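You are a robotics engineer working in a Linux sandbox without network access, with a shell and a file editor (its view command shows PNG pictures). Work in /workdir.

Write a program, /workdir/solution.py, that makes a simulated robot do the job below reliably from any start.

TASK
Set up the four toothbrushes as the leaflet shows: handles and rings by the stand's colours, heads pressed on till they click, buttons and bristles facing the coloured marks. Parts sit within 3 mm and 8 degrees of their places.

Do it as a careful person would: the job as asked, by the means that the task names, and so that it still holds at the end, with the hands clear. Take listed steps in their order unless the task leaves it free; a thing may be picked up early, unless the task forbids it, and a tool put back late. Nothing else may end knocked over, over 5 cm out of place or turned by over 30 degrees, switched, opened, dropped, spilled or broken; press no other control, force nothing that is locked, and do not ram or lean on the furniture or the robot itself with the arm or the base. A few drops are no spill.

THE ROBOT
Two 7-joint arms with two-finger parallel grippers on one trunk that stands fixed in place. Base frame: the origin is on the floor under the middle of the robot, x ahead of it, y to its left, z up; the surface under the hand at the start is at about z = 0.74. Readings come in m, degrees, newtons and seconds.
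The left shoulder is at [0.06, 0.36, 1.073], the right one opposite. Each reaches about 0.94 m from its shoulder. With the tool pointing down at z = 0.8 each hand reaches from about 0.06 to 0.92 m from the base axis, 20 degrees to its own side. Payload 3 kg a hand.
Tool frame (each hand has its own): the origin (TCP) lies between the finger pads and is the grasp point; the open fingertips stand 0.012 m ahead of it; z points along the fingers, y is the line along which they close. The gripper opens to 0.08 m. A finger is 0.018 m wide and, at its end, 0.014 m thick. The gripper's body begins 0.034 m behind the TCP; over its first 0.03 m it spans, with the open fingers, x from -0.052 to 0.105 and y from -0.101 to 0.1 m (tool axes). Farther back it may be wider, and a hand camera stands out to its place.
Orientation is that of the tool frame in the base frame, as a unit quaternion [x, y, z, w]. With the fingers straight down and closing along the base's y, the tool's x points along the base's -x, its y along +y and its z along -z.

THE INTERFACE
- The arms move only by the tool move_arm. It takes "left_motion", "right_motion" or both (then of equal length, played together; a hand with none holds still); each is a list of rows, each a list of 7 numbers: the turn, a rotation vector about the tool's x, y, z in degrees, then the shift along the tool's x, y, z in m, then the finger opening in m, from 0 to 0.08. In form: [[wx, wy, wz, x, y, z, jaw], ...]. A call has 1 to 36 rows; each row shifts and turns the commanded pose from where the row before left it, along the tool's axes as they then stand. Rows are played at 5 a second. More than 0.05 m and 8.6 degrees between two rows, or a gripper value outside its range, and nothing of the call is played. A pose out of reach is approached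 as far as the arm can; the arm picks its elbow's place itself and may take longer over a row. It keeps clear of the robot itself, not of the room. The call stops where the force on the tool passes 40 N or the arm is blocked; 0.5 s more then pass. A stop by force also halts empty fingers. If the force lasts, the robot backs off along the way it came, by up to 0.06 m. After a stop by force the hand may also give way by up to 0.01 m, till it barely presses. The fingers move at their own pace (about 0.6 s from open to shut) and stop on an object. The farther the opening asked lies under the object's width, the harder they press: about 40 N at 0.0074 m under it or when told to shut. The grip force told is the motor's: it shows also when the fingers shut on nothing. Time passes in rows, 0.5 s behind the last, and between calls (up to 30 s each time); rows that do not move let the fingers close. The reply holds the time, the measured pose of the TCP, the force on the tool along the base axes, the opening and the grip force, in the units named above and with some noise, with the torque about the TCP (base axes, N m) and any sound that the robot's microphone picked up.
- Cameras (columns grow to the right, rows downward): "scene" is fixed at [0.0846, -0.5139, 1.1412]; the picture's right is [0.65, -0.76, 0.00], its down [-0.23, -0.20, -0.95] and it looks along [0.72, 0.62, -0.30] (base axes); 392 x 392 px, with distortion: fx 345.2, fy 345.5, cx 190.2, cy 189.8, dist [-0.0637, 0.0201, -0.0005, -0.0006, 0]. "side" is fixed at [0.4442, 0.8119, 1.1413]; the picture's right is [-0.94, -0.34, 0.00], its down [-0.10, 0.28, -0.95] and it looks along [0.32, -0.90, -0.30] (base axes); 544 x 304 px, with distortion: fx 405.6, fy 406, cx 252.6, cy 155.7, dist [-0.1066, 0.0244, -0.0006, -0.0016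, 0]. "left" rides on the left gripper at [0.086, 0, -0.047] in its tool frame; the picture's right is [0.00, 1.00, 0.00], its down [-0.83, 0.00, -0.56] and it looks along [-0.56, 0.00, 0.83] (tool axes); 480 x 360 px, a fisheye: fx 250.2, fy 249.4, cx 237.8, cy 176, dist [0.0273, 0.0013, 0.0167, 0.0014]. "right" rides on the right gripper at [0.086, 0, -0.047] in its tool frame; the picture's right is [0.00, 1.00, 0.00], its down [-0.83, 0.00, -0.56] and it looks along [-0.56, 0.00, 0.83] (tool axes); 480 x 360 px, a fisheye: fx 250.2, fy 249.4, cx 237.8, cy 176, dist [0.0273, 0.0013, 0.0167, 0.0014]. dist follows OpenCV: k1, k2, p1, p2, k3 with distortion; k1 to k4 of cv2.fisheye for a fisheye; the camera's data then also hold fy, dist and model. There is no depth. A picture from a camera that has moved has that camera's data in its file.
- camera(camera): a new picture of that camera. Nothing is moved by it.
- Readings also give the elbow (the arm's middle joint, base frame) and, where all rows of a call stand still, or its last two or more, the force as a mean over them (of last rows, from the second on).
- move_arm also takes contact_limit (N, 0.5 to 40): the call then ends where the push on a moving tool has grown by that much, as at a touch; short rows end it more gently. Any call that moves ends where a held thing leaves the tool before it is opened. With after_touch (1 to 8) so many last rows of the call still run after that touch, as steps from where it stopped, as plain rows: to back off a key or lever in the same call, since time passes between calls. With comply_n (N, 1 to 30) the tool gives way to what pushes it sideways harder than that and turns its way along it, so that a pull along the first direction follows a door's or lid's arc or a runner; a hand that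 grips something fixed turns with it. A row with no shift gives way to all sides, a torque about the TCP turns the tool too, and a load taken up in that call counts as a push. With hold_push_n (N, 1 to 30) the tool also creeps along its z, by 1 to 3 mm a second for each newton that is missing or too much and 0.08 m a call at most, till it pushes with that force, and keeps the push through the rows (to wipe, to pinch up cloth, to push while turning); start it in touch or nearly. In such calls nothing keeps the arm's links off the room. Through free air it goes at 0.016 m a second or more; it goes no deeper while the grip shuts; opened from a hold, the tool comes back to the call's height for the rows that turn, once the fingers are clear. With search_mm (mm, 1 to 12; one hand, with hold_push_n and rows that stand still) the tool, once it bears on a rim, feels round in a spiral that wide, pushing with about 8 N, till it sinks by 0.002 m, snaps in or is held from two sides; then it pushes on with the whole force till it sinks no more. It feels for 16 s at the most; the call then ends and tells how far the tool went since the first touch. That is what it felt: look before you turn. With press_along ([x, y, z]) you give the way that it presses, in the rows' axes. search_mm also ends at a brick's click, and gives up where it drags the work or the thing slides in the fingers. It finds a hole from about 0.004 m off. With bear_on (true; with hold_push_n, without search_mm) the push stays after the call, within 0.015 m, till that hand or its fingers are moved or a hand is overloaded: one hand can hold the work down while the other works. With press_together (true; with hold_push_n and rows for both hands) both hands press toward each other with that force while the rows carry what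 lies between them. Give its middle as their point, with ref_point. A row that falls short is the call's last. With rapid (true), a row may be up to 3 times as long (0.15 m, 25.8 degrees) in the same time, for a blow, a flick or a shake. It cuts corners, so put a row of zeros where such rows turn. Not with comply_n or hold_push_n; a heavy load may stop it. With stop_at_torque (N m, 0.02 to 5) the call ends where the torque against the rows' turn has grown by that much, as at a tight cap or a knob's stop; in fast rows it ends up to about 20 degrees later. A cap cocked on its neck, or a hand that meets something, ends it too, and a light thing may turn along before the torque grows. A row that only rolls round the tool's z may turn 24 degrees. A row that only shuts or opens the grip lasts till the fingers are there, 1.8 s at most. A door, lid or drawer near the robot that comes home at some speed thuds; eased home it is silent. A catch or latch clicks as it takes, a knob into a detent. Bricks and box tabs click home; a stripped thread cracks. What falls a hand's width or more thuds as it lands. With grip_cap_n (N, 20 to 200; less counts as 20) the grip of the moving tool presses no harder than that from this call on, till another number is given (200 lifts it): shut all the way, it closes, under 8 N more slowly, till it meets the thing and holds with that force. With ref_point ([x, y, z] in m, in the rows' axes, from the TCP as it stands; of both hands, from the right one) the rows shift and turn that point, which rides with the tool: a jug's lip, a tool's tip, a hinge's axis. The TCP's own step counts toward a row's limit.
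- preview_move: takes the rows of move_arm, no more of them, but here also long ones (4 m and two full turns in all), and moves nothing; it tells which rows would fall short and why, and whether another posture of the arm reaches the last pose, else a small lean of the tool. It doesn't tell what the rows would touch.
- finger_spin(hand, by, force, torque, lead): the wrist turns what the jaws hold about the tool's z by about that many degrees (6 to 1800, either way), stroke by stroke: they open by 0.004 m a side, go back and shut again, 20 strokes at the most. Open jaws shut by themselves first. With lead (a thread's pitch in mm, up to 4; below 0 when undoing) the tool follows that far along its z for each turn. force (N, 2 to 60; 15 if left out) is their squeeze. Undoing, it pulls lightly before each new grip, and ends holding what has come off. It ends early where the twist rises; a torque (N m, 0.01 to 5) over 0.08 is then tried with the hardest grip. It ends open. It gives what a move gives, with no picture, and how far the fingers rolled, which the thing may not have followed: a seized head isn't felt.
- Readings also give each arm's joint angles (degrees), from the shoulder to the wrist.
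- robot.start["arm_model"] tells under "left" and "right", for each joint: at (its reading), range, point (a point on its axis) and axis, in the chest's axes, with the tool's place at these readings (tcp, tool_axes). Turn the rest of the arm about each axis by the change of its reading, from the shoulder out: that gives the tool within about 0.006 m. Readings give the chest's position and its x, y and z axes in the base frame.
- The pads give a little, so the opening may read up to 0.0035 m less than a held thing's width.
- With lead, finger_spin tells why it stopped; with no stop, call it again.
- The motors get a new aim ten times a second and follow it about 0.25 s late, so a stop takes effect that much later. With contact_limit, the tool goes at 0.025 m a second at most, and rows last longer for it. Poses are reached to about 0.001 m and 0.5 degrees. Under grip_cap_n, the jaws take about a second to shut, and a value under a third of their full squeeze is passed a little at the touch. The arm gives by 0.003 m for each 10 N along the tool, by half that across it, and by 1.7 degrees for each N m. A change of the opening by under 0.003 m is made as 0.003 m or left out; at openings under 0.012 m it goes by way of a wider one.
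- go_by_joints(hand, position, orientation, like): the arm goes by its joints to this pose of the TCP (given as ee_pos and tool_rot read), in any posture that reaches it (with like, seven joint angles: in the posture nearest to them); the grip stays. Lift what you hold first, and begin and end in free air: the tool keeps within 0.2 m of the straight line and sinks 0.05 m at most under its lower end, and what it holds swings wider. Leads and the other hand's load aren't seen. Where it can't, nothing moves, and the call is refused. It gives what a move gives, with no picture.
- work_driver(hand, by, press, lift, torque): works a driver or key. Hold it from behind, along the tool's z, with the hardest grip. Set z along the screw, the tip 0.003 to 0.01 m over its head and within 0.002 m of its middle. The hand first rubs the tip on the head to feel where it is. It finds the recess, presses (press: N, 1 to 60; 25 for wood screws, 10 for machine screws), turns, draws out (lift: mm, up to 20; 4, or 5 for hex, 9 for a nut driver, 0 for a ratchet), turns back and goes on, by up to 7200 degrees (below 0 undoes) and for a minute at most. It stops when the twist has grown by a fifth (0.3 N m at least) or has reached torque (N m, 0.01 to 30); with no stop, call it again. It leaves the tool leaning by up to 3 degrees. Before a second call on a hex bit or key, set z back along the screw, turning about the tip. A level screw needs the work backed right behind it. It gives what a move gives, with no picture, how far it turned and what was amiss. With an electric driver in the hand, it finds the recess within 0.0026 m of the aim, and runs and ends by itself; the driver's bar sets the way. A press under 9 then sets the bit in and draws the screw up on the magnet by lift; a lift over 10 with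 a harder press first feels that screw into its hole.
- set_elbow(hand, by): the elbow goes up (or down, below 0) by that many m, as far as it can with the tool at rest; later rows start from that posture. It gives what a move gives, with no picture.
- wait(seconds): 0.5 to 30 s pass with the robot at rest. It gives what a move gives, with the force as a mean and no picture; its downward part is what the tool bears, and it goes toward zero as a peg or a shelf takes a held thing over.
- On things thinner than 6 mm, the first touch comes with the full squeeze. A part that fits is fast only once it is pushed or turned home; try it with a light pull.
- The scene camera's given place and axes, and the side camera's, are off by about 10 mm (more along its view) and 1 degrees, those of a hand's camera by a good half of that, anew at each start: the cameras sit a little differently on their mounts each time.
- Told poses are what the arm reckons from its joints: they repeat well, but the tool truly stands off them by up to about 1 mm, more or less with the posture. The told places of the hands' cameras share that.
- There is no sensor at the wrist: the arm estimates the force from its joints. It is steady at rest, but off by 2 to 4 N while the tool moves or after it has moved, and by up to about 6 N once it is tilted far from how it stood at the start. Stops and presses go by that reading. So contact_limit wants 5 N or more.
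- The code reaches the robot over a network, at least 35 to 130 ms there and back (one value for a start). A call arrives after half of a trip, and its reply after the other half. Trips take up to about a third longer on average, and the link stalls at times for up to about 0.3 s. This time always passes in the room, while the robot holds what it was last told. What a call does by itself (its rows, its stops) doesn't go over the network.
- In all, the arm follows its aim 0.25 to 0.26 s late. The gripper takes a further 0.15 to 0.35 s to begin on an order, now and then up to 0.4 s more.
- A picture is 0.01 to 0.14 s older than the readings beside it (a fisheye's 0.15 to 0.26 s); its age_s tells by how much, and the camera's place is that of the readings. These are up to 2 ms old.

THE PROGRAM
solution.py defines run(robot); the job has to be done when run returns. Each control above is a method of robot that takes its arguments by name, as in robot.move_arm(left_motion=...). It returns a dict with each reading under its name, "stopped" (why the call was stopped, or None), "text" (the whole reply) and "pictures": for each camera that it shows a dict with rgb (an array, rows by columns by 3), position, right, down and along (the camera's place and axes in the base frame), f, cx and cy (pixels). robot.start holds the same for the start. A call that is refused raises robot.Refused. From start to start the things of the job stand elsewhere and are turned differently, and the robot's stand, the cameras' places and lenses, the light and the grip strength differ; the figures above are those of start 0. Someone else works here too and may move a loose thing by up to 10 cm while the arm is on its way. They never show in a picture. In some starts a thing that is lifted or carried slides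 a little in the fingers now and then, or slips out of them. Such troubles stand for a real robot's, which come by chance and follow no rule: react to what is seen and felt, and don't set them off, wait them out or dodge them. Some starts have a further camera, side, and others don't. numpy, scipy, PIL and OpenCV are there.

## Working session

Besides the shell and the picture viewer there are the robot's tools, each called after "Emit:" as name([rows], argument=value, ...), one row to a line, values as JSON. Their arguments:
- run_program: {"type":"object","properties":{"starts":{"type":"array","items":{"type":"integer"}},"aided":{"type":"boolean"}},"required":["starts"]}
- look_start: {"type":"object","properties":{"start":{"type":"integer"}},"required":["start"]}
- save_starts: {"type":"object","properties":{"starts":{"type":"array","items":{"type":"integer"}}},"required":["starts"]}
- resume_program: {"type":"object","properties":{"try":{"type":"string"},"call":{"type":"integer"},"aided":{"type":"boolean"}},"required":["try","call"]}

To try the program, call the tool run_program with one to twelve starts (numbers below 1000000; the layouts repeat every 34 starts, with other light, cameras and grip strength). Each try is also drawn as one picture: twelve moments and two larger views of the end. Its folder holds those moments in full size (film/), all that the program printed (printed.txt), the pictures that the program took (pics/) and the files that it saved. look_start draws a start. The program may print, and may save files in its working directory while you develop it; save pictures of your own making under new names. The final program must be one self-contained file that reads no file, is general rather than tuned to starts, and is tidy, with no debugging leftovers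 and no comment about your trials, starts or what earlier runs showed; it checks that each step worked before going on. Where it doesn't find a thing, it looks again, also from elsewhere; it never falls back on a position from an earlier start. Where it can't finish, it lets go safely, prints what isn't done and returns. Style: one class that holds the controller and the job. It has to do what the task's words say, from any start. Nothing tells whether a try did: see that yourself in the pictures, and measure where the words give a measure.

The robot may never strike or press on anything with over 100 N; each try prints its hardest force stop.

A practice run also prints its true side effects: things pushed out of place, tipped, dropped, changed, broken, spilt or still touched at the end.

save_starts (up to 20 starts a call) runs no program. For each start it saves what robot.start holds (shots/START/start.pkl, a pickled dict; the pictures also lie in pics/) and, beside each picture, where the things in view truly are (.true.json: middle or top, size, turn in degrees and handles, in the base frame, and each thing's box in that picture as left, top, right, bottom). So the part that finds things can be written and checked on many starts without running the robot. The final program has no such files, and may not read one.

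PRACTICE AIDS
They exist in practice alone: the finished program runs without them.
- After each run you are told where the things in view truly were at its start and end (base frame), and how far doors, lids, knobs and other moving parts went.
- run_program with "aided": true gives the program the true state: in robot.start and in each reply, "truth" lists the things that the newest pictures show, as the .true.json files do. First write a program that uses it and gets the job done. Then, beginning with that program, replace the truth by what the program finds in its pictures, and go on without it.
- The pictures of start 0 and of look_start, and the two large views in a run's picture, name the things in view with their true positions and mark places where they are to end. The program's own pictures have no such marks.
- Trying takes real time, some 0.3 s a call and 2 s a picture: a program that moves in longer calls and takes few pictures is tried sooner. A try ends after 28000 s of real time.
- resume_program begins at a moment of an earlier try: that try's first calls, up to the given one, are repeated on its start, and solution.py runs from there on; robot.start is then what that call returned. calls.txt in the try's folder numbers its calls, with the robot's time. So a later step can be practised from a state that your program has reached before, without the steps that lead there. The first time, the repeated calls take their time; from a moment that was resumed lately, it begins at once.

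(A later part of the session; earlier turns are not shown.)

```bash
cd /workdir && cat src/a_head.py
```

```text
"""Sets up four toothbrushes in their stand: first the handles, then the rings, then the heads."""
from contextlib import suppress
from functools import lru_cache, partial
from itertools import chain, compress, permutations, product
from types import SimpleNamespace as Record

import cv2
import numpy as np
from scipy.optimize import least_squares
from scipy.spatial.transform import Rotation

HANDS = ("left", "right")
COLOURS = ("blue", "green", "pink", "orange")
UP = np.array([0.0, 0.0, 1.0])
TABLE = 0.74

# The stand has its origin in the middle of its top; its x points from the wells to the marks.
STAND_SIZE = np.array([0.076, 0.244, 0.030])
STAND_PLACES = (np.arange(4) - 1.5) * 0.058
WELL_X, WELL_DEPTH = -0.008, 0.022
MARK_X, MARK_SIZE = 0.022, (0.0148, 0.0298)
BOARD_SIZE = np.array([0.11, 0.2, 0.014])
PEGS = np.array(list(product((-.028, .028), (-.075, -.025, .025, .075), [.010])))
LEAFLET_SIZE, LEAFLET_LEAN = np.array([0.297, 0.42, 0.002]), 28

# A part has its origin in the middle of its foot, z along it and x toward its button or bristles.
#   profile, rims, painted, white: (height, radius) pairs of its outline, its round edges and its skin
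#   paint_heights: where its colour is     sight: the distance up to which it can be measured
#   grasps: (tool's tilt, TCP's height, extra cost) while it stands     holds: heights to take it by otherwise
#   width: between the pads                opening: of the fingers when they come and go
#   seat: height of its foot on a handle   depth: how far it is lifted to come off its place
#   mouth, inside: the heights over the end of its way at which it enters and at which it is surely in
KINDS = {
    "handle": Record(
        profile=[(0, .0137), (.06, .0142), (.1284, .0127), (.139, .0112), (.1485, .0085), (.1486, .0051),
                 (.155, .0051), (.1563, .004), (.1564, .002), (.175, .002)],
        rims=[(0, .0137), (.1284, .0127), (.1485, .0085), (.1486, .0051), (.1563, .004), (.175, .002)], bore=0,
        painted=[(.006, .0137), (.035, .014), (.06, .0142), (.085, .0137), (.122, .013)],
        white=[(.134, .012), (.144, .01)], paint_heights=[.025, .064, .103], sight=.55,
        grasps=[(20, .145, 2), (30, .141, 1), (40, .140, .7), (40, .133, 0), (50, .132, .2)],
        holds=[.015, .035, .055, .075, .122, .134],
        length=.175, width=.025, opening=.044, seat=0, depth=.022, mouth=.022, inside=.008),
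    "ring": Record(
        profile=[(0, .0083), (.008, .0084)],
        rims=[(0, .0082), (0, .0056), (.008, .0084), (.008, .0056)], bore=.0056,
        painted=[(0, .007), (.004, .0084), (.008, .007), (.002, .0056), (.006, .0056)],
        white=[], paint_heights=[.006], sight=.3,
        grasps=[(20, .010, .3), (30, .011, 0), (40, .011, 0), (25, .0156, 2), (38, .016, 2)],
        holds=[.004],
        length=.008, width=.017, opening=.032, seat=.148, depth=.027, mouth=.006, inside=.002),
    "head": Record(
        profile=[(0, .007), (.012, .007), (.025, .0062), (.04, .0042), (.05, .0033), (.062, .0033)],
        rims=[(0, .007)], bore=0,
        painted=[], white=[(.003, .007), (.015, .007), (.03, .005), (.045, .003), (.058, .003)],
        paint_heights=[.066], sight=.3,
        grasps=[(20, .051, .2), (30, .051, 0), (40, .051, .1)],
        holds=[.008, .02, .035, .049],
        length=.0726, width=.008, opening=.034, seat=.156, depth=.019, mouth=.019, inside=.0158),
}
BUTTON_HEIGHT, BUTTON_X, BUTTON_RADIUS = 0.1015, 0.0139, 0.0055
DISC_HEIGHT = 0.066
DISC = Record(profile=[(-.0033, .005), (-.0013, .0066), (.003, .0066), (.0031, .0058), (.0103, .0058)],
              rims=[(-.0033, .005), (.003, .0066), (.0103, .0058)], bore=0,
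              painted=[(.0068, .0058), (.0103, .0045)], white=[])

# The gripper as boxes in the tool's axes (x, |y| and z ranges); a finger's y counts from its pad.
FINGER_BOXES = np.array([[(-.009, .009), (0, .014), (-.012, .012)],
                         [(-.011, .011), (0, .026), (-.034, -.012)]])
BODY_BOXES = np.array([[(-.022, .022), (-.104, .104), (-.045, -.034)],
                       [(-.032, .032), (-.104, .104), (-.100, -.040)],
                       [(-.052, -.03), (-.017, .017), (-.080, -.043)],
                       [(.066, .108), (-.022, .022), (-.075, -.034)],
                       [(.030, .088), (-.012, .012), (-.095, -.060)],
                       [(-.045, .045), (-.090, .090), (-.135, -.100)]])
FINGER_CORNERS, BODY_CORNERS = (np.array([corner for box in boxes for corner in product(*box)])
                                for boxes in (FINGER_BOXES, BODY_BOXES))
CAMERA_PLACE = np.array([0.086, 0.0, -0.047])
CAMERA_AXES = np.array([[0, 1, 0], [-0.82708, 0, -0.56208], [-0.56208, 0, 0.82708]])

# The spots of the table at which things are searched for.
CELL = 0.003
GRID = np.stack(np.meshgrid(np.arange(.44, 1.14, CELL), np.arange(-.7, .8, CELL), [0], indexing="ij"), -1)[:, :, 0]

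# Stances of the left hand for pictures; those of the right hand mirror them. An azimuth near 180 makes the
# camera look ahead. Overviews are (x, y, z, azimuth, tilt), the others (distance, azimuth, tilt).
OVERVIEWS = [[(.55, .42, 1.1, 180, 0), (.55, .1, 1.1, 180, 0), (.72, .33, 1.08, 0, 35)],
             [(.62, .58, 1.1, 140, 0), (.68, .25, 1.08, 180, -10), (.64, -.02, 1.1, 210, 0),
              (.84, .4, 1.1, 10, 10), (.82, .1, 1.1, 0, 10)]]
STAND_VIEWS = [[(.45, -20, 42), (.32, -35, 40), (.32, 10, 42), (.31, -15, 22)],
               [(.4, 5, 30), (.33, -30, 25), (.33, 25, 35)]]
CLOSE_VIEWS = [(.22, -5, 44), (.22, 5, 14), (.22, -45, 36), (.22, 45, 36), (.22, 170, 0),
               (.27, -20, 35), (.27, 10, 10), (.27, 130, 0), (.27, 230, 0)]
ROUND_VIEWS = [(.26, 130, 0), (.26, 230, 0), (.26, 0, 0)]
FRONT_VIEWS = [(.24, 150, -12), (.24, 205, -12), (.26, 180, 0), (.26, 140, 0)]

TRIAL_OFFSETS = 0.001 * np.array([[0, 0, 0], [0, 0, 0], [1, 0, 0], [-1, 0, 0], [0, 1, 0], [0, -1, 0]])
AZIMUTH_STEP = 5
AZIMUTHS = np.arange(-90, 91, AZIMUTH_STEP)
TURNS = 360 // AZIMUTH_STEP
REGRASP_COST = 2.0
MOST_SETBACKS, MOST_TROUBLES, MOST_MOVES = 9, 18, 70


class Trouble(Exception):
    """A step did not go as planned."""


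class NoWay(Trouble):
    """An arm cannot get to a pose."""


class Unseen(Trouble):
    """A held part does not show where it should."""


def unit(v):
    return v / (np.linalg.norm(v, axis=-1, keepdims=True) + 1e-12)


def wrap(degrees):
    return (degrees + 180) % 360 - 180


def heading(v):
    return np.degrees(np.arctan2(v[..., 1], v[..., 0]))


def yawed(degrees):
    return Rotation.from_euler("z", degrees, degrees=True).as_matrix()


def tool_axes(azimuth, tilt):
    """Fingers down and leaning toward the azimuth, with the camera on top."""
    angles = np.stack(np.broadcast_arrays(azimuth, 180 - np.asarray(tilt)), -1)
    return Rotation.from_euler("ZY", angles, degrees=True).as_matrix() * [-1, -1, 1]


def tip_drop(R):
    """How far the fingertips reach below the TCP."""
    return 0.012 * np.abs(R[..., 2, 2]) + 0.009 * np.abs(R[..., 2, 0])


def is_upright(part):
    return part.axes[2, 2] > 0.9


def label(part):
    return f"head for the {part.colour} handle" if part.kind == "head" else f"{part.colour} {part.kind}"


def paint_of(part):
    return "bristles" if part.kind == "head" else part.colour


def part_balls(kind, foot, axes):
    """Balls (x, y, z, radius) that together fill a part."""
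    heights, radii = np.transpose(KINDS[kind].profile)
    h = np.linspace(radii[0] / 2, heights[-1] - min(radii[-1], .004), 1 + int(heights[-1] / .009))
    balls = np.c_[foot + h[:, None] * axes[:, 2], np.interp(h, heights, radii)]
    if kind == "head":
        balls = np.r_[balls, [[*(foot + axes @ [x, 0, DISC_HEIGHT]), .0068] for x in (.001, .006)]]
    return balls


def slab_balls(slab, radius):
    """Balls that cover the top of a box, given by the middle of its top, its axes and its size."""
    x, y = np.meshgrid(*[np.linspace(-1, 1, 1 + int(0.8 * s / radius)) * (s / 2 - 0.6 * radius) for s in slab.size[:2]])
    local = np.c_[x.ravel(), y.ravel(), np.full(x.size, -radius)]
    return np.c_[slab.top + local @ slab.axes.T, np.full(x.size, radius)]
```

```bash
cd /workdir && cat src/a_see.py
```

```text
# ---------------------------------------------------------------------- pictures and models

# Each paint as (hue, half its range, least saturation, most saturation).
PAINTS = {"blue": (228, 15, .45, 2), "green": (120, 42, .4, 2), "pink": (340, 18, .36, 2),
          "orange": (17, 11, .42, 2), "bristles": (202, 11, .3, 2), "wood": (34, 9, .33, .72)}


def make_view(picture, tcp, opening, mount):
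    """A hand camera's picture with its pose, its paints and the directions of its edges."""
    image = cv2.GaussianBlur(picture["rgb"].astype(np.float32), (0, 0), 0.6)
    tint = np.log(image[::3, ::3].reshape(-1, 3) + 3)
    tint -= tint.mean(1, keepdims=True)
    image /= np.exp(np.median(tint[np.abs(tint).max(1) < 0.2], 0))
    hue, saturation, value = cv2.split(cv2.cvtColor(image, cv2.COLOR_RGB2HSV))
    saturation *= value / (value + 3)
    paints = {name: np.clip((half - np.abs(wrap(hue - middle))) / 4 + 0.5, 0, 1)
              * np.clip(np.minimum(saturation - least, most - saturation) / 0.1 + 0.5, 0, 1)
              for name, (middle, half, least, most) in PAINTS.items()}
    grey = image.min(2) + 3
    paints["light"] = np.minimum(grey / np.percentile(grey, 97), 1)
    paints["white"] = np.clip((grey / cv2.GaussianBlur(grey, (0, 0), 10) - 1.05) / 0.4, 0, 1) * (saturation < 0.3)
    dx, dy = (cv2.Sobel(image, cv2.CV_32F, *order, scale=1 / 8) for order in ((1, 0), (0, 1)))
    xx, yy, xy = (dx * dx).sum(2), (dy * dy).sum(2), (dx * dy).sum(2)
    faint = 3 + 0.06 * value
    grain = np.dstack([xx - yy, 2 * xy]) / (xx + yy + faint ** 2)[..., None]
    axes = np.array([picture["right"], picture["down"], picture["along"]])
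    return Record(image=image, paints=paints, grain=grain, faint=faint, pale=1 - saturation, opening=opening,
                  p=np.array(tcp), R=Rotation.from_matrix(axes.T @ CAMERA_AXES).as_matrix(), mount=mount,
                  focal=np.array([picture["f"], picture["fy"]]), centre=np.array([picture["cx"], picture["cy"]]),
                  bend=np.r_[picture["dist"][::-1], 1])


def eye(view):
    return view.p + view.R @ (CAMERA_PLACE + view.mount[:3])


def project(view, points):
    axes = Rotation.from_rotvec(view.mount[3:]).as_matrix() @ CAMERA_AXES @ view.R.T
    local = (points - eye(view)) @ axes.T
    off = np.hypot(local[..., 0], local[..., 1]) + 1e-12
    angle = np.minimum(np.arctan2(off, local[..., 2]), 1.3)
    return view.centre + view.focal * local[..., :2] * (angle * np.polyval(view.bend, angle ** 2) / off)[..., None]


def sample(image, pixels, smooth=cv2.INTER_LINEAR):
    flat = pixels.reshape(-1, pixels.shape[-2], 2).astype(np.float32)
    return cv2.remap(image, flat, None, smooth).reshape(pixels.shape[:-1] + image.shape[2:])


def showing_well(views, point, distance):
    """The views that show a point from no more than this distance."""
    return [view for view in views if np.linalg.norm(eye(view) - point) < distance
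            and np.all(np.abs(project(view, point) - view.centre) < view.centre + 10)]


def open_sight(view, balls, subject):
    """The part of a picture in which neither the gripper nor any of the balls hides the subject's balls."""
    def draw(chosen, margin, value):
        radii = view.focal[0] * 1.1 * chosen[:, 3] / np.linalg.norm(chosen[:, :3] - eye(view), axis=1)
        for pixel, radius in zip(project(view, chosen[:, :3]).round().astype(int).tolist(), radii):
            cv2.circle(mask, pixel, int(radius + margin), value, -1)

    mask = np.ones(view.faint.shape, np.uint8)
    half = view.opening / 2
    for side in (-1, 1):
        for x, outline in ((.0095, [(half, .013), (half + .015, .013), (half + .016, -.008), (half, -.008)]),
                           (.011, [(half + .006, -.006), (half + .016, 0), (half + .036, -.03), (half + .016, -.03)]),
                           (.03, [(.02, -.033), (.05, -.033), (.05, -.04), (.02, -.04)]),
                           (.03, [(.05, -.033), (.1, -.033), (.1, -.04), (.05, -.04)])):
            corners = np.array([(front, side * y, z) for front in (-x, x) for y, z in outline])
            pixels = project(view, view.p + corners @ view.R.T).round().astype(np.int32)
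            cv2.fillConvexPoly(mask, cv2.convexHull(pixels), 0)
    local = (subject[:, :3] - view.p) @ view.R
    draw(subject[(local[:, 0] > 0.002) & (local[:, 2] < -0.004)], 6, 1)
    depth = np.linalg.norm(subject[:, :3] - eye(view), axis=1).max() if len(subject) else np.inf
    draw(balls[np.linalg.norm(balls[:, :3] - eye(view), axis=1) < depth], 1.5, 0)
    mask = np.pad(mask[4:-4, 4:-4], 4)
    return cv2.erode(mask, np.ones((3, 3), np.uint8)).astype(np.float32)


def circle(radius, height, count=32):
    """Points round the z axis, each with the step to the next."""
    angle = np.arange(count) * 2 * np.pi / count
    x, y = radius * np.cos(angle), radius * np.sin(angle)
    return np.c_[x, y, np.full(count, height), np.c_[-y, x, np.zeros(count)] * 2 * np.pi / count]


def segment(a, b, count):
    step = (np.array(b) - a) / count
    return np.c_[a + (np.arange(count)[:, None] + 0.5) * step, np.tile(step, (count, 1))]


def flanks(profile, viewpoint):
    """The two lines along which a body of revolution is seen edge on."""
    heights, radii = np.transpose(profile)
    step = max(heights[-1] - heights[0], 0.03) / 70
    h = np.arange(heights[0] + step / 2, heights[-1], step)
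    r = np.interp(h, heights, radii)
    slope = (np.interp(h + step / 2, heights, radii) - np.interp(h - step / 2, heights, radii)) / step
    cosine = (r + slope * (viewpoint[2] - h)) / (np.hypot(*viewpoint[:2]) + 1e-9)
    h, r, slope, cosine = (v[np.abs(cosine) < 1] for v in (h, r, slope, cosine))
    lines = []
    for side in (-1, 1):
        angle = np.arctan2(viewpoint[1], viewpoint[0]) + side * np.arccos(cosine)
        x, y = np.cos(angle), np.sin(angle)
        lines.append(np.c_[r * x, r * y, h, step * np.c_[slope * x, slope * y, np.ones_like(h)]])
    return np.concatenate(lines)


def solids(kind, lift=0.0):
    """The bodies of revolution that make up a part, each with its origin and its axes."""
    bodies = [(KINDS[kind], lift * UP, np.eye(3))]
    return bodies + [(DISC, (lift + DISC_HEIGHT) * UP, np.roll(np.eye(3), -1, 1))] * (kind == "head")


def showing(lines, kind, company, viewpoint):
    """Those points of a part that are hidden neither by itself nor by the rest of its toothbrush."""
    rays = lines[:, None, :3] + unit(viewpoint - lines[:, :3])[:, None] * np.geomspace(.0008, .18, 50)[:, None]
    hidden = np.zeros(len(lines), bool)
    for other in (kind, *company):
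        for body, origin, axes in solids(other, KINDS[other].seat - KINDS[kind].seat):
            local = (rays - origin) @ axes
            radius = np.interp(local[..., 2], *np.transpose(body.profile), left=0, right=0)
            off = np.hypot(local[..., 0], local[..., 1])
            hidden |= ((off < radius - 0.0002) & (off > 1.03 * body.bore)).any(1)
    return lines[~hidden]


def part_edges(kind, company, viewpoint):
    """The edges of a part that show from a viewpoint, all in the part's own axes."""
    edges = []
    for body, origin, axes in solids(kind):
        lines = [flanks(body.profile, (viewpoint - origin) @ axes)] + [circle(r, h) for h, r in body.rims]
        edges.append((np.concatenate(lines).reshape(-1, 2, 3) @ axes.T).reshape(-1, 6) + [*origin, 0, 0, 0])
    if kind == "handle" and viewpoint[0] > 0.3 * np.hypot(*viewpoint[:2]) + BUTTON_X:
        edges.append(circle(BUTTON_RADIUS, BUTTON_X, 20)[:, [2, 0, 1, 5, 3, 4]] + [0, 0, BUTTON_HEIGHT, 0, 0, 0])
    return showing(np.concatenate(edges), kind, company, viewpoint)


def part_skin(kind, company, viewpoint):
    """Points on the coloured skin of a part that show from a viewpoint."""
    points = [origin + circle(r, h, 16)[:, :3] @ axes.T for body, origin, axes in solids(kind) for h, r in body.painted]
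    return showing(np.concatenate(points), kind, company, viewpoint)


def part_core(kind, skin):
    """Points a little under a part's painted or white skin."""
    return np.array([origin + axes @ point for body, origin, axes in solids(kind) for h, r in getattr(body, skin)
                     for point in circle(0.7 * r, h, 4)[:, :3]]).reshape(-1, 3)


def slab_edges(size, viewpoint, corner):
    """The sides of a box's top that stand out against the table."""
    edges = []
    for axis, side in ((0, -1), (0, 1), (1, -1), (1, 1)):
        a = np.zeros(3)
        a[axis], a[1 - axis] = side * size[axis] / 2, corner - size[1 - axis] / 2
        if side * viewpoint[axis] > size[axis] / 2:
            a[2] = -size[2]
        edges.append(segment(a, a * np.where(np.arange(3) == 1 - axis, -1, 1), int(size[1 - axis] / 0.006)))
    return np.concatenate(edges)


def stand_edges(viewpoint):
    edges = slab_edges(STAND_SIZE, viewpoint, 0.016)
    edges = [edges[edges[:, 2] == 0]]
    x, y = np.array(MARK_SIZE) / 2
    for place in STAND_PLACES:
        middle = np.array([MARK_X, place, 0])
        for side in (-1, 1):
            edges.append(segment(middle + [side * x, 0.002 - y, 0], middle + [side * x, y - 0.002, 0], 9))
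            edges.append(segment(middle + [0.002 - x, side * y, 0], middle + [x - 0.002, side * y, 0], 5))
    return np.concatenate(edges)


def leaflet_edges(_):
    """The leaflet's foot and sides, with the origin in the middle of its foot."""
    end = np.array([0, LEAFLET_SIZE[1] / 2, 0])
    slope = LEAFLET_SIZE[0] * np.array([np.sin(np.radians(LEAFLET_LEAN)), 0, np.cos(np.radians(LEAFLET_LEAN))])
    return np.concatenate([segment(-end, end, 40), segment(end, end + slope, 25), segment(-end, slope - end, 25)])


def pad_edges(opening, _):
    """The borders of the two black finger pads, in the tool's axes."""
    lines = [((.0093, .0025, .0092), (.0093, .0083, .0092)), ((.0093, .0095, .007), (.0093, .0095, -.0035)),
             ((.006, .0089, -.0054), (-.008, .0089, -.0054)), ((-.0097, .0025, -.0054), (-.0097, .0083, -.0054))]
    return np.concatenate([segment(*(np.array(line) + [0, opening / 2, 0]) * [1, side, 1], 7)
                           for line in lines for side in (-1, 1)])


def in_tool_axes(view):
    return Record(**{**vars(view), "p": np.zeros(3), "R": np.eye(3)})


def fit_mount(mount, sightings, top, axes):
    """Finds how a camera sits on its mount, from the finger pads and from where the stand appears in each view."""
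    marks = np.array([[x, y, 0] for x in (-.03, .03) for y in (-.1, 0, .1)])
    pixels = [project(view, seen.origin + marks @ seen.axes.T) for view, seen in sightings]
    own = [in_tool_axes(view) for view, _ in sightings]
    tips, tip_pixels = np.array([[0, -.05, 0], [0, .05, 0]]), None

    def misfit(x):
        mount[:] = x[:6]
        errors = [x[:6] / 0.008, x[8:9] / 0.001, x[10:] / np.tile([.0004] * 3 + [.001] * 3, len(pixels))]
        for (view, _), seen, play in zip(sightings, pixels, x[10:].reshape(-1, 6)):
            points = marks @ (yawed(np.degrees(x[9])) @ axes).T + top + x[6:9]
            errors.append((project(view, points + play[:3] + np.cross(play[3:], points - view.p)) - seen).ravel() / 0.15)
        if tip_pixels is not None:
            errors.append((project(own[0], tips) - tip_pixels).ravel() / 0.25)
        return np.concatenate(errors)

    x = least_squares(misfit, np.r_[mount, np.zeros(4 + 6 * len(pixels))], x_scale=0.001).x
    pads = fit_model([(view, np.ones_like(view.faint)) for view in own], partial(pad_edges, own[0].opening),
                     np.zeros(3), np.eye(3), freedoms((.0015, .0015, .0015), (.5, 0, .5)), floor=-1)
    if pads and pads.support > 0.5:
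        tip_pixels = project(own[0], pads.origin + tips @ pads.axes.T)
        x = least_squares(misfit, x, x_scale=0.001).x
    mount[:] = x[:6]
    return top + x[6:9], yawed(np.degrees(x[9])) @ axes, (misfit(x) ** 2).sum(), pads.support


def seen_edges(view, mask, model, origin, axes, floor):
    """A model's visible edge points with their pixels, normals in the picture and weights."""
    edges = model((eye(view) - origin) @ axes)
    points, steps = origin + edges[:, :3] @ axes.T, edges[:, 3:] @ axes.T
    pixels = project(view, points)
    along = project(view, points + steps / 2) - project(view, points - steps / 2)
    weights = np.minimum(np.linalg.norm(along, axis=1) / 2.5, 1)
    keep = (sample(mask, pixels) > 0.99) & (points[:, 2] > floor)
    return points[keep], pixels[keep], unit(along[keep, ::-1] * [1, -1]), weights[keep]


def edge_offsets(view, pixels, normals, reach):
    """How far along each normal the nearest edge lies, and how distinct it is."""
    steps = np.arange(-reach - 1, reach + 1.1, 0.5)
    values = sample(view.image, pixels[:, None] + steps[:, None] * normals[:, None], cv2.INTER_CUBIC)
    rise = np.linalg.norm(values[:, 2:] - values[:, :-2], axis=2)
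    before, middle, after, steps = rise[:, :-2], rise[:, 1:-1], rise[:, 2:], steps[2:-2]
    peaks = middle * ((middle >= before) & (middle > after))
    best = np.arange(len(pixels)), np.argmax(peaks * np.exp(-(steps / reach) ** 2), 1)
    shift = (before - after)[best] / np.minimum((before - 2 * middle + after)[best], -1e-6)
    clear = peaks[best] ** 2 / (peaks[best] ** 2 + sample(view.faint, pixels) ** 2)
    return steps[best[1]] + np.clip(shift / 4, -0.25, 0.25), clear


def fit_model(sights, model, origin, axes, freedom, pivot=None, floor=0.0):
    """Moves a model until its edges lie on those in the pictures; gives None if too little of it shows.

    sights are pairs of a view and its mask. Each row of freedom is a likely motion (a shift, then a
    rotation vector about the pivot).
    """
    pivot = origin if pivot is None else pivot
    freedom, random = np.array(freedom, float), np.random.default_rng(0)
    amount, pose = np.zeros(len(freedom)), (origin, axes)
    for stage, reach in enumerate((None, None, 2.5, 2, 1.5, 1.5)):
        seen = []
        for view, mask in sights:
            points, pixels, normals, weights = seen_edges(view, mask, model, *pose, floor)
            if len(points):
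                motions = freedom[:, None, :3] + np.cross(freedom[:, None, 3:], points - pivot)
                seen.append((view, pixels, normals, weights, (project(view, points + motions / 50) - pixels) * 50))
        total = sum(s[3].sum() for s in seen)
        if total < 10:
            return None
        if reach is None:
            trials = random.normal(size=(1200, len(freedom))) * random.uniform(0, 1.6 / 4 ** stage, (1200, 1))
            scores = -0.008 * ((amount + trials) ** 2).sum(1)
            for view, pixels, normals, weights, flow in seen:
                grain = sample(cv2.GaussianBlur(view.grain, (0, 0), 1 - stage / 2), pixels + np.tensordot(trials, flow, 1))
                x, y = normals.T
                scores += (grain[..., 0] * (x * x - y * y) + grain[..., 1] * 2 * x * y) @ weights / total
            amount = amount + trials[scores.argmax()]
        else:
            slopes = np.concatenate([(flow * normals).sum(2).T for _, _, normals, _, flow in seen])
            offsets, clear = np.concatenate([edge_offsets(*s[:3], reach) for s in seen], 1)
            weights, change = np.concatenate([s[3] for s in seen]) * clear, np.zeros(len(freedom))
            for _ in range(4):
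                trust = weights / (1 + ((offsets - slopes @ change) / 0.6) ** 2)
                change = np.linalg.solve(slopes.T * trust @ slopes + np.eye(len(freedom)),
                                         slopes.T @ (trust * offsets) - amount)
            amount = amount + change
        shift, turn = np.split(amount @ freedom, 2)
        turn = Rotation.from_rotvec(turn).as_matrix()
        pose = pivot + shift + turn @ (origin - pivot), turn @ axes
    return Record(origin=pose[0], axes=pose[1], support=weights @ (np.abs(offsets) < 1) / total, extent=total)


def freedoms(shift=(0, 0, 0), turn=(0, 0, 0), axes=np.eye(3)):
    """Likely shifts (m) along and turns (degrees) about three axes, as fit_model takes them."""
    rows = np.r_[shift, np.radians(turn)][:, None] * np.kron(np.eye(2), axes.T)
    return rows[rows.any(1)]


def covers(slab, spots):
    """Whether spots lie over a box."""
    if slab is None:
        return np.zeros(spots.shape[:-1], bool)
    return (np.abs((spots - slab.top) @ slab.axes)[..., :2] < slab.size[:2] / 2).all(-1)


def share(sights, paint, points):
    """How much of a paint the views show at each point; near views count for more."""
    total, seen = np.zeros((2, *points.shape[:-1]), np.float32)
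    for view, mask in sights:
        pixels, weight = project(view, points), (0.2 / ((points - eye(view)) ** 2).sum(-1)) ** 1.5
        total += weight * sample(view.paints[paint] * mask, pixels)
        seen += weight * sample(mask, pixels)
    return total / (seen + 0.3)


def layer(sights, paint, heights):
    """How much of a paint the views show over each spot of the table's grid, at these heights."""
    return np.mean([share(sights, paint, GRID + np.multiply.outer(height, UP)) for height in heights], 0)


def peaks(shares, size, count):
    """The grid cells in the middle of the strongest patches of about this size."""
    shares = cv2.GaussianBlur(shares, (0, 0), size / CELL) - 0.5 * cv2.GaussianBlur(shares, (0, 0), 2.5 * size / CELL)
    cells = np.argwhere((shares == cv2.dilate(shares, np.ones((7, 7)))) & (shares > 0.03))
    return [tuple(cell) for cell in cells[np.argsort(-shares[tuple(cells.T)])[:count]]]


def fit_stand(sights, top, axes, doubt):
    """Fits the stand's outline and marks, starting from a pose that is off by about `doubt`."""
    return fit_model(sights, stand_edges, top, axes, freedoms((doubt, doubt, doubt / 2), (0, 0, 250 * doubt)))


def find_stand(sights):
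    """Finds the stand by its row of four marks, in the view that shows it best."""
    height, stands = TABLE + STAND_SIZE[2], []
    for sight in sights:
        marks = [(colour, GRID[cell] + height * UP) for colour in COLOURS
                 for cell in peaks(layer([sight], colour, [height]), 0.008, 6)]
        for (_, first), (_, last) in permutations(marks, 2):
            if abs(np.linalg.norm(last - first) - np.ptp(STAND_PLACES)) > 0.02:
                continue
            colours = [next((colour for colour, spot in marks if np.linalg.norm(spot - place) < 0.008), None)
                       for place in np.linspace(first, last, 4)]
            if set(colours) == set(COLOURS):
                axes = yawed(heading(last - first) - 90)
                fit = fit_model([sight], stand_edges, (first + last) / 2 - MARK_X * axes[:, 0], axes,
                                freedoms((.004, .004, .01), (1, 1, 1)))
                if fit and fit.support > 0.65:
                    stands.append(Record(top=np.r_[fit.origin[:2], height], axes=yawed(heading(fit.axes[:, 0])),
                                         size=STAND_SIZE, colours=colours, support=fit.support))
    return max(stands, key=lambda stand: stand.support, default=None)


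def find_board(sights):
    """Finds the wooden board that holds the rings and the heads."""
    height = TABLE + BOARD_SIZE[2]
    wood = cv2.morphologyEx((layer(sights, "wood", [height]) > 0.4).astype(np.uint8), cv2.MORPH_CLOSE, np.ones((5, 5)))
    for outline in sorted(cv2.findContours(wood, cv2.RETR_EXTERNAL, cv2.CHAIN_APPROX_SIMPLE)[0],
                          key=cv2.contourArea, reverse=True)[:3]:
        middle, size, angle = cv2.minAreaRect(GRID[outline[:, 0, 1], outline[:, 0, 0], :2].astype(np.float32) * 1000)
        if np.abs(np.sort(size) / 1000 - BOARD_SIZE[:2]).max() < 0.025:
            top, axes = np.r_[np.array(middle) / 1000, height], yawed(angle + 90 * (size[0] > size[1]))
            fit = fit_model(sights, partial(slab_edges, BOARD_SIZE, corner=0.005), top, axes,
                            freedoms((.004, .004, 0), (0, 0, 2)))
            if fit and fit.support > 0.4:
                top, axes = fit.origin, fit.axes
            return Record(top=top, axes=axes, size=BOARD_SIZE)
    return None


def find_leaflet(sights):
    """Finds the leaning leaflet by its light foot on the dark table."""
    light, guesses = layer(sights, "light", [TABLE]), []
    patch = np.moveaxis(np.mgrid[-85:86, -85:86], 0, -1) * CELL
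    for turn in range(-40, 41, 2):
        behind, aside = np.moveaxis(patch @ yawed(turn)[:2, :2], -1, 0)
        beyond = np.abs(aside) - LEAFLET_SIZE[1] / 2
        inside = (np.abs(behind - 0.01) < 0.01) & (beyond < 0)
        around = (np.abs(behind) < 0.02) & (beyond < 0.03) & ~inside
        match = cv2.filter2D(light, -1, inside / inside.sum() - around / around.sum())
        guesses.append((match.max(), turn, GRID.reshape(-1, 3)[match.argmax()] + TABLE * UP))
    for _, turn, foot in sorted(guesses, reverse=True)[:4]:
        fit = fit_model(sights, leaflet_edges, foot, yawed(turn), freedoms((.004, .008, 0), (0, 0, 1.5)))
        if fit and fit.support > 0.5:
            axes = fit.axes @ Rotation.from_euler("y", LEAFLET_LEAN - 90, degrees=True).as_matrix()
            return Record(top=fit.origin + axes[:, 0] * LEAFLET_SIZE[0] / 2, axes=axes, size=LEAFLET_SIZE)
    return None


def settle(part, sights, spot, ground):
    """Poses near a spot of its paints in which a fallen part rests on the ground and covers them, the best first."""
    is_head, random = part.kind == "head", np.random.default_rng(0)
    middle = KINDS[part.kind].length / 2 * UP
    balls = part_balls(part.kind, -middle, np.eye(3))
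    cores = {paint_of(part): part_core(part.kind, "painted"), "white": part_core(part.kind, "white")}
    anchors = [np.mean(core[:, 2]) for core in cores.values() if len(core)][:1 + is_head]
    means = np.array([[*(spot + yawed(turn)[:, 0] * (middle[2] - anchor) * np.sin(np.radians(lean)))[:2], turn, lean, 0]
                      for turn, lean, anchor in product(range(0, 360, 30), (90, 50), anchors)])
    spreads, rows = np.tile([.008, .008, 15, 12, 120 * is_head], (len(means), 1)), np.arange(len(means))[:, None]
    for _ in range(6):
        trials = means[:, None] + spreads[:, None] * random.normal(size=(len(means), 70, 5))
        axes = Rotation.from_euler("ZYZ", trials[..., 2:].reshape(-1, 3), degrees=True).as_matrix()
        middles = trials[..., :3].reshape(-1, 1, 3) * [1, 1, 0]
        centres = middles + balls[:, :3] @ axes.transpose(0, 2, 1)
        middles[:, 0, 2] = (ground(centres) + balls[:, 3] - centres[..., 2]).max(1)
        scores = sum(share(sights, paint, middles + (core - middle) @ axes.transpose(0, 2, 1)).mean(1)
                     for paint, core in cores.items() if len(core))
        best = np.argsort(-scores.reshape(len(means), -1))[:, :10]
        means, spreads = trials[rows, best].mean(1), 0.7 * trials[rows, best].std(1) + 0.3 * spreads
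    poses = []
    for i in sorted(best[:, 0] + rows[:, 0] * trials.shape[1], key=lambda i: -scores[i]):
        if all(axes[i][:, 2] @ other[:, 2] < 0.98 for _, other in poses):
            poses.append((middles[i, 0] - axes[i] @ middle, axes[i]))
    return poses


def find_button(sights, foot):
    """The heading of an upright handle's button, a pale spot in its skin, and how clearly it shows."""
    headings = np.arange(0, 360, 3)
    outward = np.c_[np.cos(np.radians(headings)), np.sin(np.radians(headings)), np.zeros(len(headings))]
    middles = foot + BUTTON_HEIGHT * UP + BUTTON_X * outward
    spread = circle(BUTTON_RADIUS, 0, 8)
    spread = spread[:, :1] * np.cross(UP, outward)[:, None] + spread[:, 1:2] * UP
    total, seen = np.zeros((2, len(headings)))
    for view, mask in sights:
        ray = eye(view) - middles
        weight = np.clip((unit(ray) * outward).sum(1) - 0.15, 0, 1) * (0.3 / np.linalg.norm(ray, axis=1)) ** 2
        weight *= sample(mask, project(view, middles))
        spot = sample(view.pale, project(view, middles[:, None] + 0.7 * spread)).mean(1)
        skin = sample(view.pale, project(view, middles[:, None] + np.array([[-.013], [.013]]) * UP)).max(1)
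        total, seen = total + weight * (spot - skin), seen + weight
    contrast = total / (seen + 0.15)
    return headings[contrast.argmax()], contrast.max()
```

```bash
cd /workdir && cat src/b_motion.py
```

```text
class ToothbrushJob:
    def __init__(self, robot):
        self.robot = robot
        self.now = robot.start
        self.arms = {hand: self.arm_model(hand) for hand in HANDS}
        self.jaw = {hand: 0.08 for hand in HANDS}
        self.mount = {hand: np.zeros(6) for hand in HANDS}
        self.parked = set()
        self.calibrated = set()
        self.inspected = set()
        self.held = None
        self.stand = None
        self.board = None
        self.leaflet = None
        self.parts = [Record(kind=kind, colour=colour, foot=None, axes=np.eye(3), near=None, clicked=False, setbacks=0)
                      for kind in KINDS for colour in COLOURS]
        self.concern = None
        self.stranded = None
        self.reaches = {}
        self.random = np.random.default_rng(0)

    # ------------------------------------------------------------------ kinematics

    def arm_model(self, hand):
        start = self.robot.start
        model = start["arm_model"][hand]
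        chest, axes = np.array(start["chest position"]), np.array(start["chest axes"])
        joint_axes = unit(np.array(model["axis"]) @ axes)
        return Record(at=np.radians(model["at"]), limits=np.radians(model["range"]), axes=joint_axes,
                      points=np.array(model["point"]) @ axes + chest,
                      skews=np.cross(np.eye(3), joint_axes[:, None]),
                      tcp=np.array(model["tcp"]) @ axes + chest,
                      tool=Rotation.from_matrix((np.array(model["tool_axes"]) @ axes).T).as_matrix(),
                      side=1 if hand == "left" else -1)

    def forward(self, hand, q):
        """The tool's pose and the joints' points and axes for each row of joint angles."""
        arm = self.arms[hand]
        turn, shift = np.tile(np.eye(3), (len(q), 1, 1)), np.zeros((len(q), 3))
        points, axes = np.zeros((2, len(q), 7, 3))
        for i, skew in enumerate(arm.skews):
            points[:, i], axes[:, i] = turn @ arm.points[i] + shift, turn @ arm.axes[i]
            angle = (q[:, i] - arm.at[i])[:, None, None]
            turn = turn @ (np.eye(3) + np.sin(angle) * skew + (1 - np.cos(angle)) * (skew @ skew))
            shift = points[:, i] - turn @ arm.points[i]
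        return Record(p=turn @ arm.tcp + shift, R=turn @ arm.tool, points=points, axes=axes)

    def inverse(self, hand, p, R, near=None):
        """Joint angles for each pose, with the elbow up or near a given posture, and which ones reach."""
        arm = self.arms[hand]
        p = np.atleast_2d(p)
        R = np.broadcast_to(R, (len(p), 3, 3))
        low, high = arm.limits[:, 0] + 0.1, arm.limits[:, 1] - 0.1
        low[3] = np.radians(29)
        if near is None:
            bearing = heading(p - arm.points[0])
            rest = np.tile([0.0, 30, 0, 90, 0, 30, 0], (len(p), 1))
            rest[:, 0] = -arm.side * bearing
            rest[:, 6] = (arm.side * (heading(R[:, :, 1]) - 90 - bearing) + 290) % 360 - 290
            rest = np.radians(rest)
        else:
            rest = np.tile(near, (len(p), 1))
        q = np.clip(rest, low, high)
        pull = np.array([.1, .1, .5, .1, 1, .1, .1])
        for stiffness in np.geomspace(3e-3, 2e-6, 24):
            at = self.forward(hand, q)
            twist = Rotation.from_matrix(R @ at.R.transpose(0, 2, 1)).as_rotvec()
            error = np.c_[p - at.p, 0.3 * twist]
            jacobian = np.concatenate([np.cross(at.axes, at.p[:, None] - at.points), 0.3 * at.axes], 2)
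            slope = (jacobian @ error[..., None])[..., 0] + stiffness * pull * (rest - q)
            stuck = ((q <= low) & (slope < 0)) | ((q >= high) & (slope > 0))
            damping = (2 * stiffness * pull + 1e-4 + 1e3 * stuck)[:, None] * np.eye(7)
            step = np.linalg.solve(jacobian @ jacobian.transpose(0, 2, 1) + damping, slope[..., None])[..., 0]
            q = np.clip(q + step / np.maximum(1, np.abs(step).max(1, keepdims=True) / 0.35), low, high)
        return q, np.linalg.norm(error, axis=1) < 4e-4

    def pose(self, hand):
        return np.array(self.now[hand + "_ee_pos"]), Rotation.from_quat(self.now[hand + "_tool_rot"]).as_matrix()

    def joints(self, hand):
        return np.radians(self.now[hand + "_joint angles"])

    # ------------------------------------------------------------------ clearance

    def pegs(self):
        """The points on the board's pegs at which a ring can rest."""
        return self.board.top + PEGS @ self.board.axes.T if self.board else np.zeros((0, 3))

    def ground(self, spots):
        return TABLE + STAND_SIZE[2] * covers(self.stand, spots) + BOARD_SIZE[2] * covers(self.board, spots)

    def obstacles(self, leave_out=(), only_parts=False):
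        """Balls that fill all that is known to stand on the table."""
        balls = [part_balls(part.kind, part.foot, part.axes) for part in self.parts
                 if part.foot is not None and not any(part is other for other in leave_out)]
        if not only_parts:
            balls += [slab_balls(slab, radius) for slab, radius in
                      ((self.stand, .012), (self.board, .012), (self.leaflet, .022)) if slab]
            balls += [[[*peg + rise * UP, 0.0055]] for peg in self.pegs() for rise in (-0.004, 0.004)]
        return np.concatenate(balls + [np.zeros((0, 4))])

    @staticmethod
    def gaps(at, opening, balls, load=None):
        """For each posture, the smallest gap between the balls and the arm with its load."""
        if not len(balls):
            return np.ones(len(at.p))
        local = (balls[:, :3] - at.p[:, None]) @ at.R
        gap = np.ones(local.shape[:2])
        for ball in [] if load is None else load:
            gap = np.minimum(gap, np.linalg.norm(local - ball[:3], axis=2) - ball[3])
        for boxes, spread in ((BODY_BOXES, 0), (FINGER_BOXES, np.reshape(opening, (-1, 1)) / 2)):
            local[..., 1] = np.abs(local[..., 1]) - spread
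            for box in boxes:
                gap = np.minimum(gap, np.linalg.norm(local - np.clip(local, box[:, 0], box[:, 1]), axis=2))
        wrist, across, along = at.points[:, 5], at.axes[:, 5], at.R[:, :, 2]
        for a, b, radius in ((at.p - .17 * along, at.p - .25 * along, .05), (at.points[:, 3], wrist, .065),
                             (wrist - .07 * across, wrist + .07 * across, .06)):
            link, offset = (b - a)[:, None], balls[:, :3] - a[:, None]
            way = np.clip((offset * link).sum(2) / (link * link).sum(2), 0, 1)
            gap = np.minimum(gap, np.linalg.norm(offset - way[..., None] * link, axis=2) - radius)
        return (gap - balls[:, 3]).min(1)

    def headroom(self, at, opening, load=None):
        """For each posture, how high the arm and its load stay over the ground."""
        finger = FINGER_CORNERS + np.reshape(opening, (-1, 1, 1)) * [0, 0.5, 0]
        corners = at.p[:, None] + np.concatenate([local @ at.R.transpose(0, 2, 1)
                                                  for local in (finger, finger * [1, -1, 1], BODY_CORNERS)], 1)
        room = (corners[..., 2] - self.ground(corners)).min(1)
        if load is not None:
            room = np.minimum(room, at.p[:, 2] + (at.R[:, 2] @ load[:, :3].T - load[:, 3]).min(1) - TABLE)
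        return np.minimum(room, at.points[:, 5, 2] - .06 - .07 * np.abs(at.axes[:, 5, 2]) - TABLE)

    def clearance(self, hand, q):
        """For each posture, the room around the arm and what it holds."""
        held = self.held if self.held and self.held.hand == hand else None
        load = part_balls(held.part.kind, held.foot, held.axes) if held else None
        at, opening = self.forward(hand, q), self.now[hand + "_width"]
        balls = self.obstacles([held.part] if held else [])
        return np.minimum(self.gaps(at, opening, balls, load), self.headroom(at, opening, load))

    # ------------------------------------------------------------------ motion

    def play(self, hand, rows, **options):
        for i in range(0, len(rows), 36):
            self.now = self.robot.move_arm(**{hand + "_motion": rows[i:i + 36]}, **options)
            if self.held and self.held.part.kind == "head" and "snap" in self.now["text"]:
                self.held.part.clicked = True
            if self.now["stopped"]:
                break
        return self.now["stopped"]

    def slide(self, hand, p, R=None, step=0.025, **options):
        """Moves the tool along a straight line; returns why it stopped early, if it did."""
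        start, axes = self.pose(hand)
        twist = np.zeros(3) if R is None else Rotation.from_matrix(axes.T @ R).as_rotvec()
        count = int(max(1, np.ceil(np.linalg.norm(p - start) / step), np.ceil(np.linalg.norm(twist) / 0.1)))
        rows = []
        for _ in range(count):
            rows.append([*np.degrees(twist / count).tolist(), *((p - start) @ axes / count).tolist(), self.jaw[hand]])
            axes = axes @ Rotation.from_rotvec(twist / count).as_matrix()
        return self.play(hand, rows, **options)

    def glide(self, hand, p, R=None, step=0.025):
        """Slides through free air."""
        self.slide(hand, p, R, step)
        self.check_arrival()

    def check_arrival(self):
        if self.held:
            self.check_hold()
        if self.now["stopped"]:
            raise Trouble("the arm was stopped on its way")

    def set_jaw(self, hand, opening):
        self.jaw[hand] = opening
        self.play(hand, [[0, 0, 0, 0, 0, 0, opening]])

    def stations(self, hand, p, R, near):
        """Poses above and behind a pose that the tool reaches from it along a free straight line."""
        inward = unit((self.arms[hand].points[0] - p) * [1, 1, 0])
        offsets = np.array([rise * UP + back * inward for rise in (0, .03, .06, .1, .14, .19, .25, .32)
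                            for back in (0, .04, .1)])
        q, reached = self.inverse(hand, p + offsets, R, near)
        needed = min(0.012, self.clearance(hand, q[:1])[0] - 0.001)
        return [Record(p=p + offset, R=R, q=end, cost=np.linalg.norm(offset))
                for offset, end, ok in zip(offsets, q, reached)
                if ok and self.clearance(hand, np.linspace(q[0], end, 7)).min() >= needed]

    def travel(self, hand, p, R):
        """Takes the tool to a pose by a way that passes clear of everything on the table."""
        self.park("right" if hand == "left" else "left")
        self.swing(hand, p, R)
        self.parked.discard(hand)

    def free_way(self, hand, starts, ends):
        """The nearest pair of stations between which the joints can turn with nothing in the way."""
        for a, b in sorted(product(starts, ends), key=lambda way: way[0].cost + way[1].cost):
            if self.clearance(hand, np.linspace(a.q, b.q, 24)).min() > 0.022:
                return a, b
        return None

    def swing(self, hand, p, R):
        goal, reached = self.inverse(hand, p, R)
        if not reached[0] or self.clearance(hand, goal)[0] < 0.008:
            raise NoWay("a pose is out of reach")
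        ends, side = self.stations(hand, p, R, goal[0]), self.arms[hand].side
        for _ in range(6):
            starts = self.stations(hand, *self.pose(hand), self.joints(hand))
            way = self.free_way(hand, starts, ends)
            direct = way is not None
            if not direct:
                detours = [self.stations(hand, np.array([0.56, side * y, 1.14]), tool_axes(side * azimuth, 25), None)[:1]
                           for y, azimuth in product((0.1, 0.35), (-20, 20))]
                way = self.free_way(hand, starts, [via[0] for via in detours if self.free_way(hand, via, ends)])
            if way is None:
                break
            start, end = way
            if start.cost > 0:
                self.glide(hand, start.p)
                continue
            try:
                self.now = self.robot.go_by_joints(hand=hand, position=end.p.tolist(), like=np.degrees(end.q).tolist(),
                                                   orientation=Rotation.from_matrix(end.R).as_quat().tolist())
            except self.robot.Refused as refusal:
                self.note("refused", refusal)
                ends = [other for other in ends if other.cost > end.cost + 0.03]
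                continue
            self.check_arrival()
            if direct:
                if end.cost > 0:
                    self.glide(hand, p, R)
                return
        raise NoWay("there is no free way")

    def park(self, hand):
        if hand not in self.parked:
            side = self.arms[hand].side
            self.swing(hand, np.array([0.52, 0.5 * side, 1.12]), tool_axes(15 * side, 20))
            self.parked.add(hand)
```

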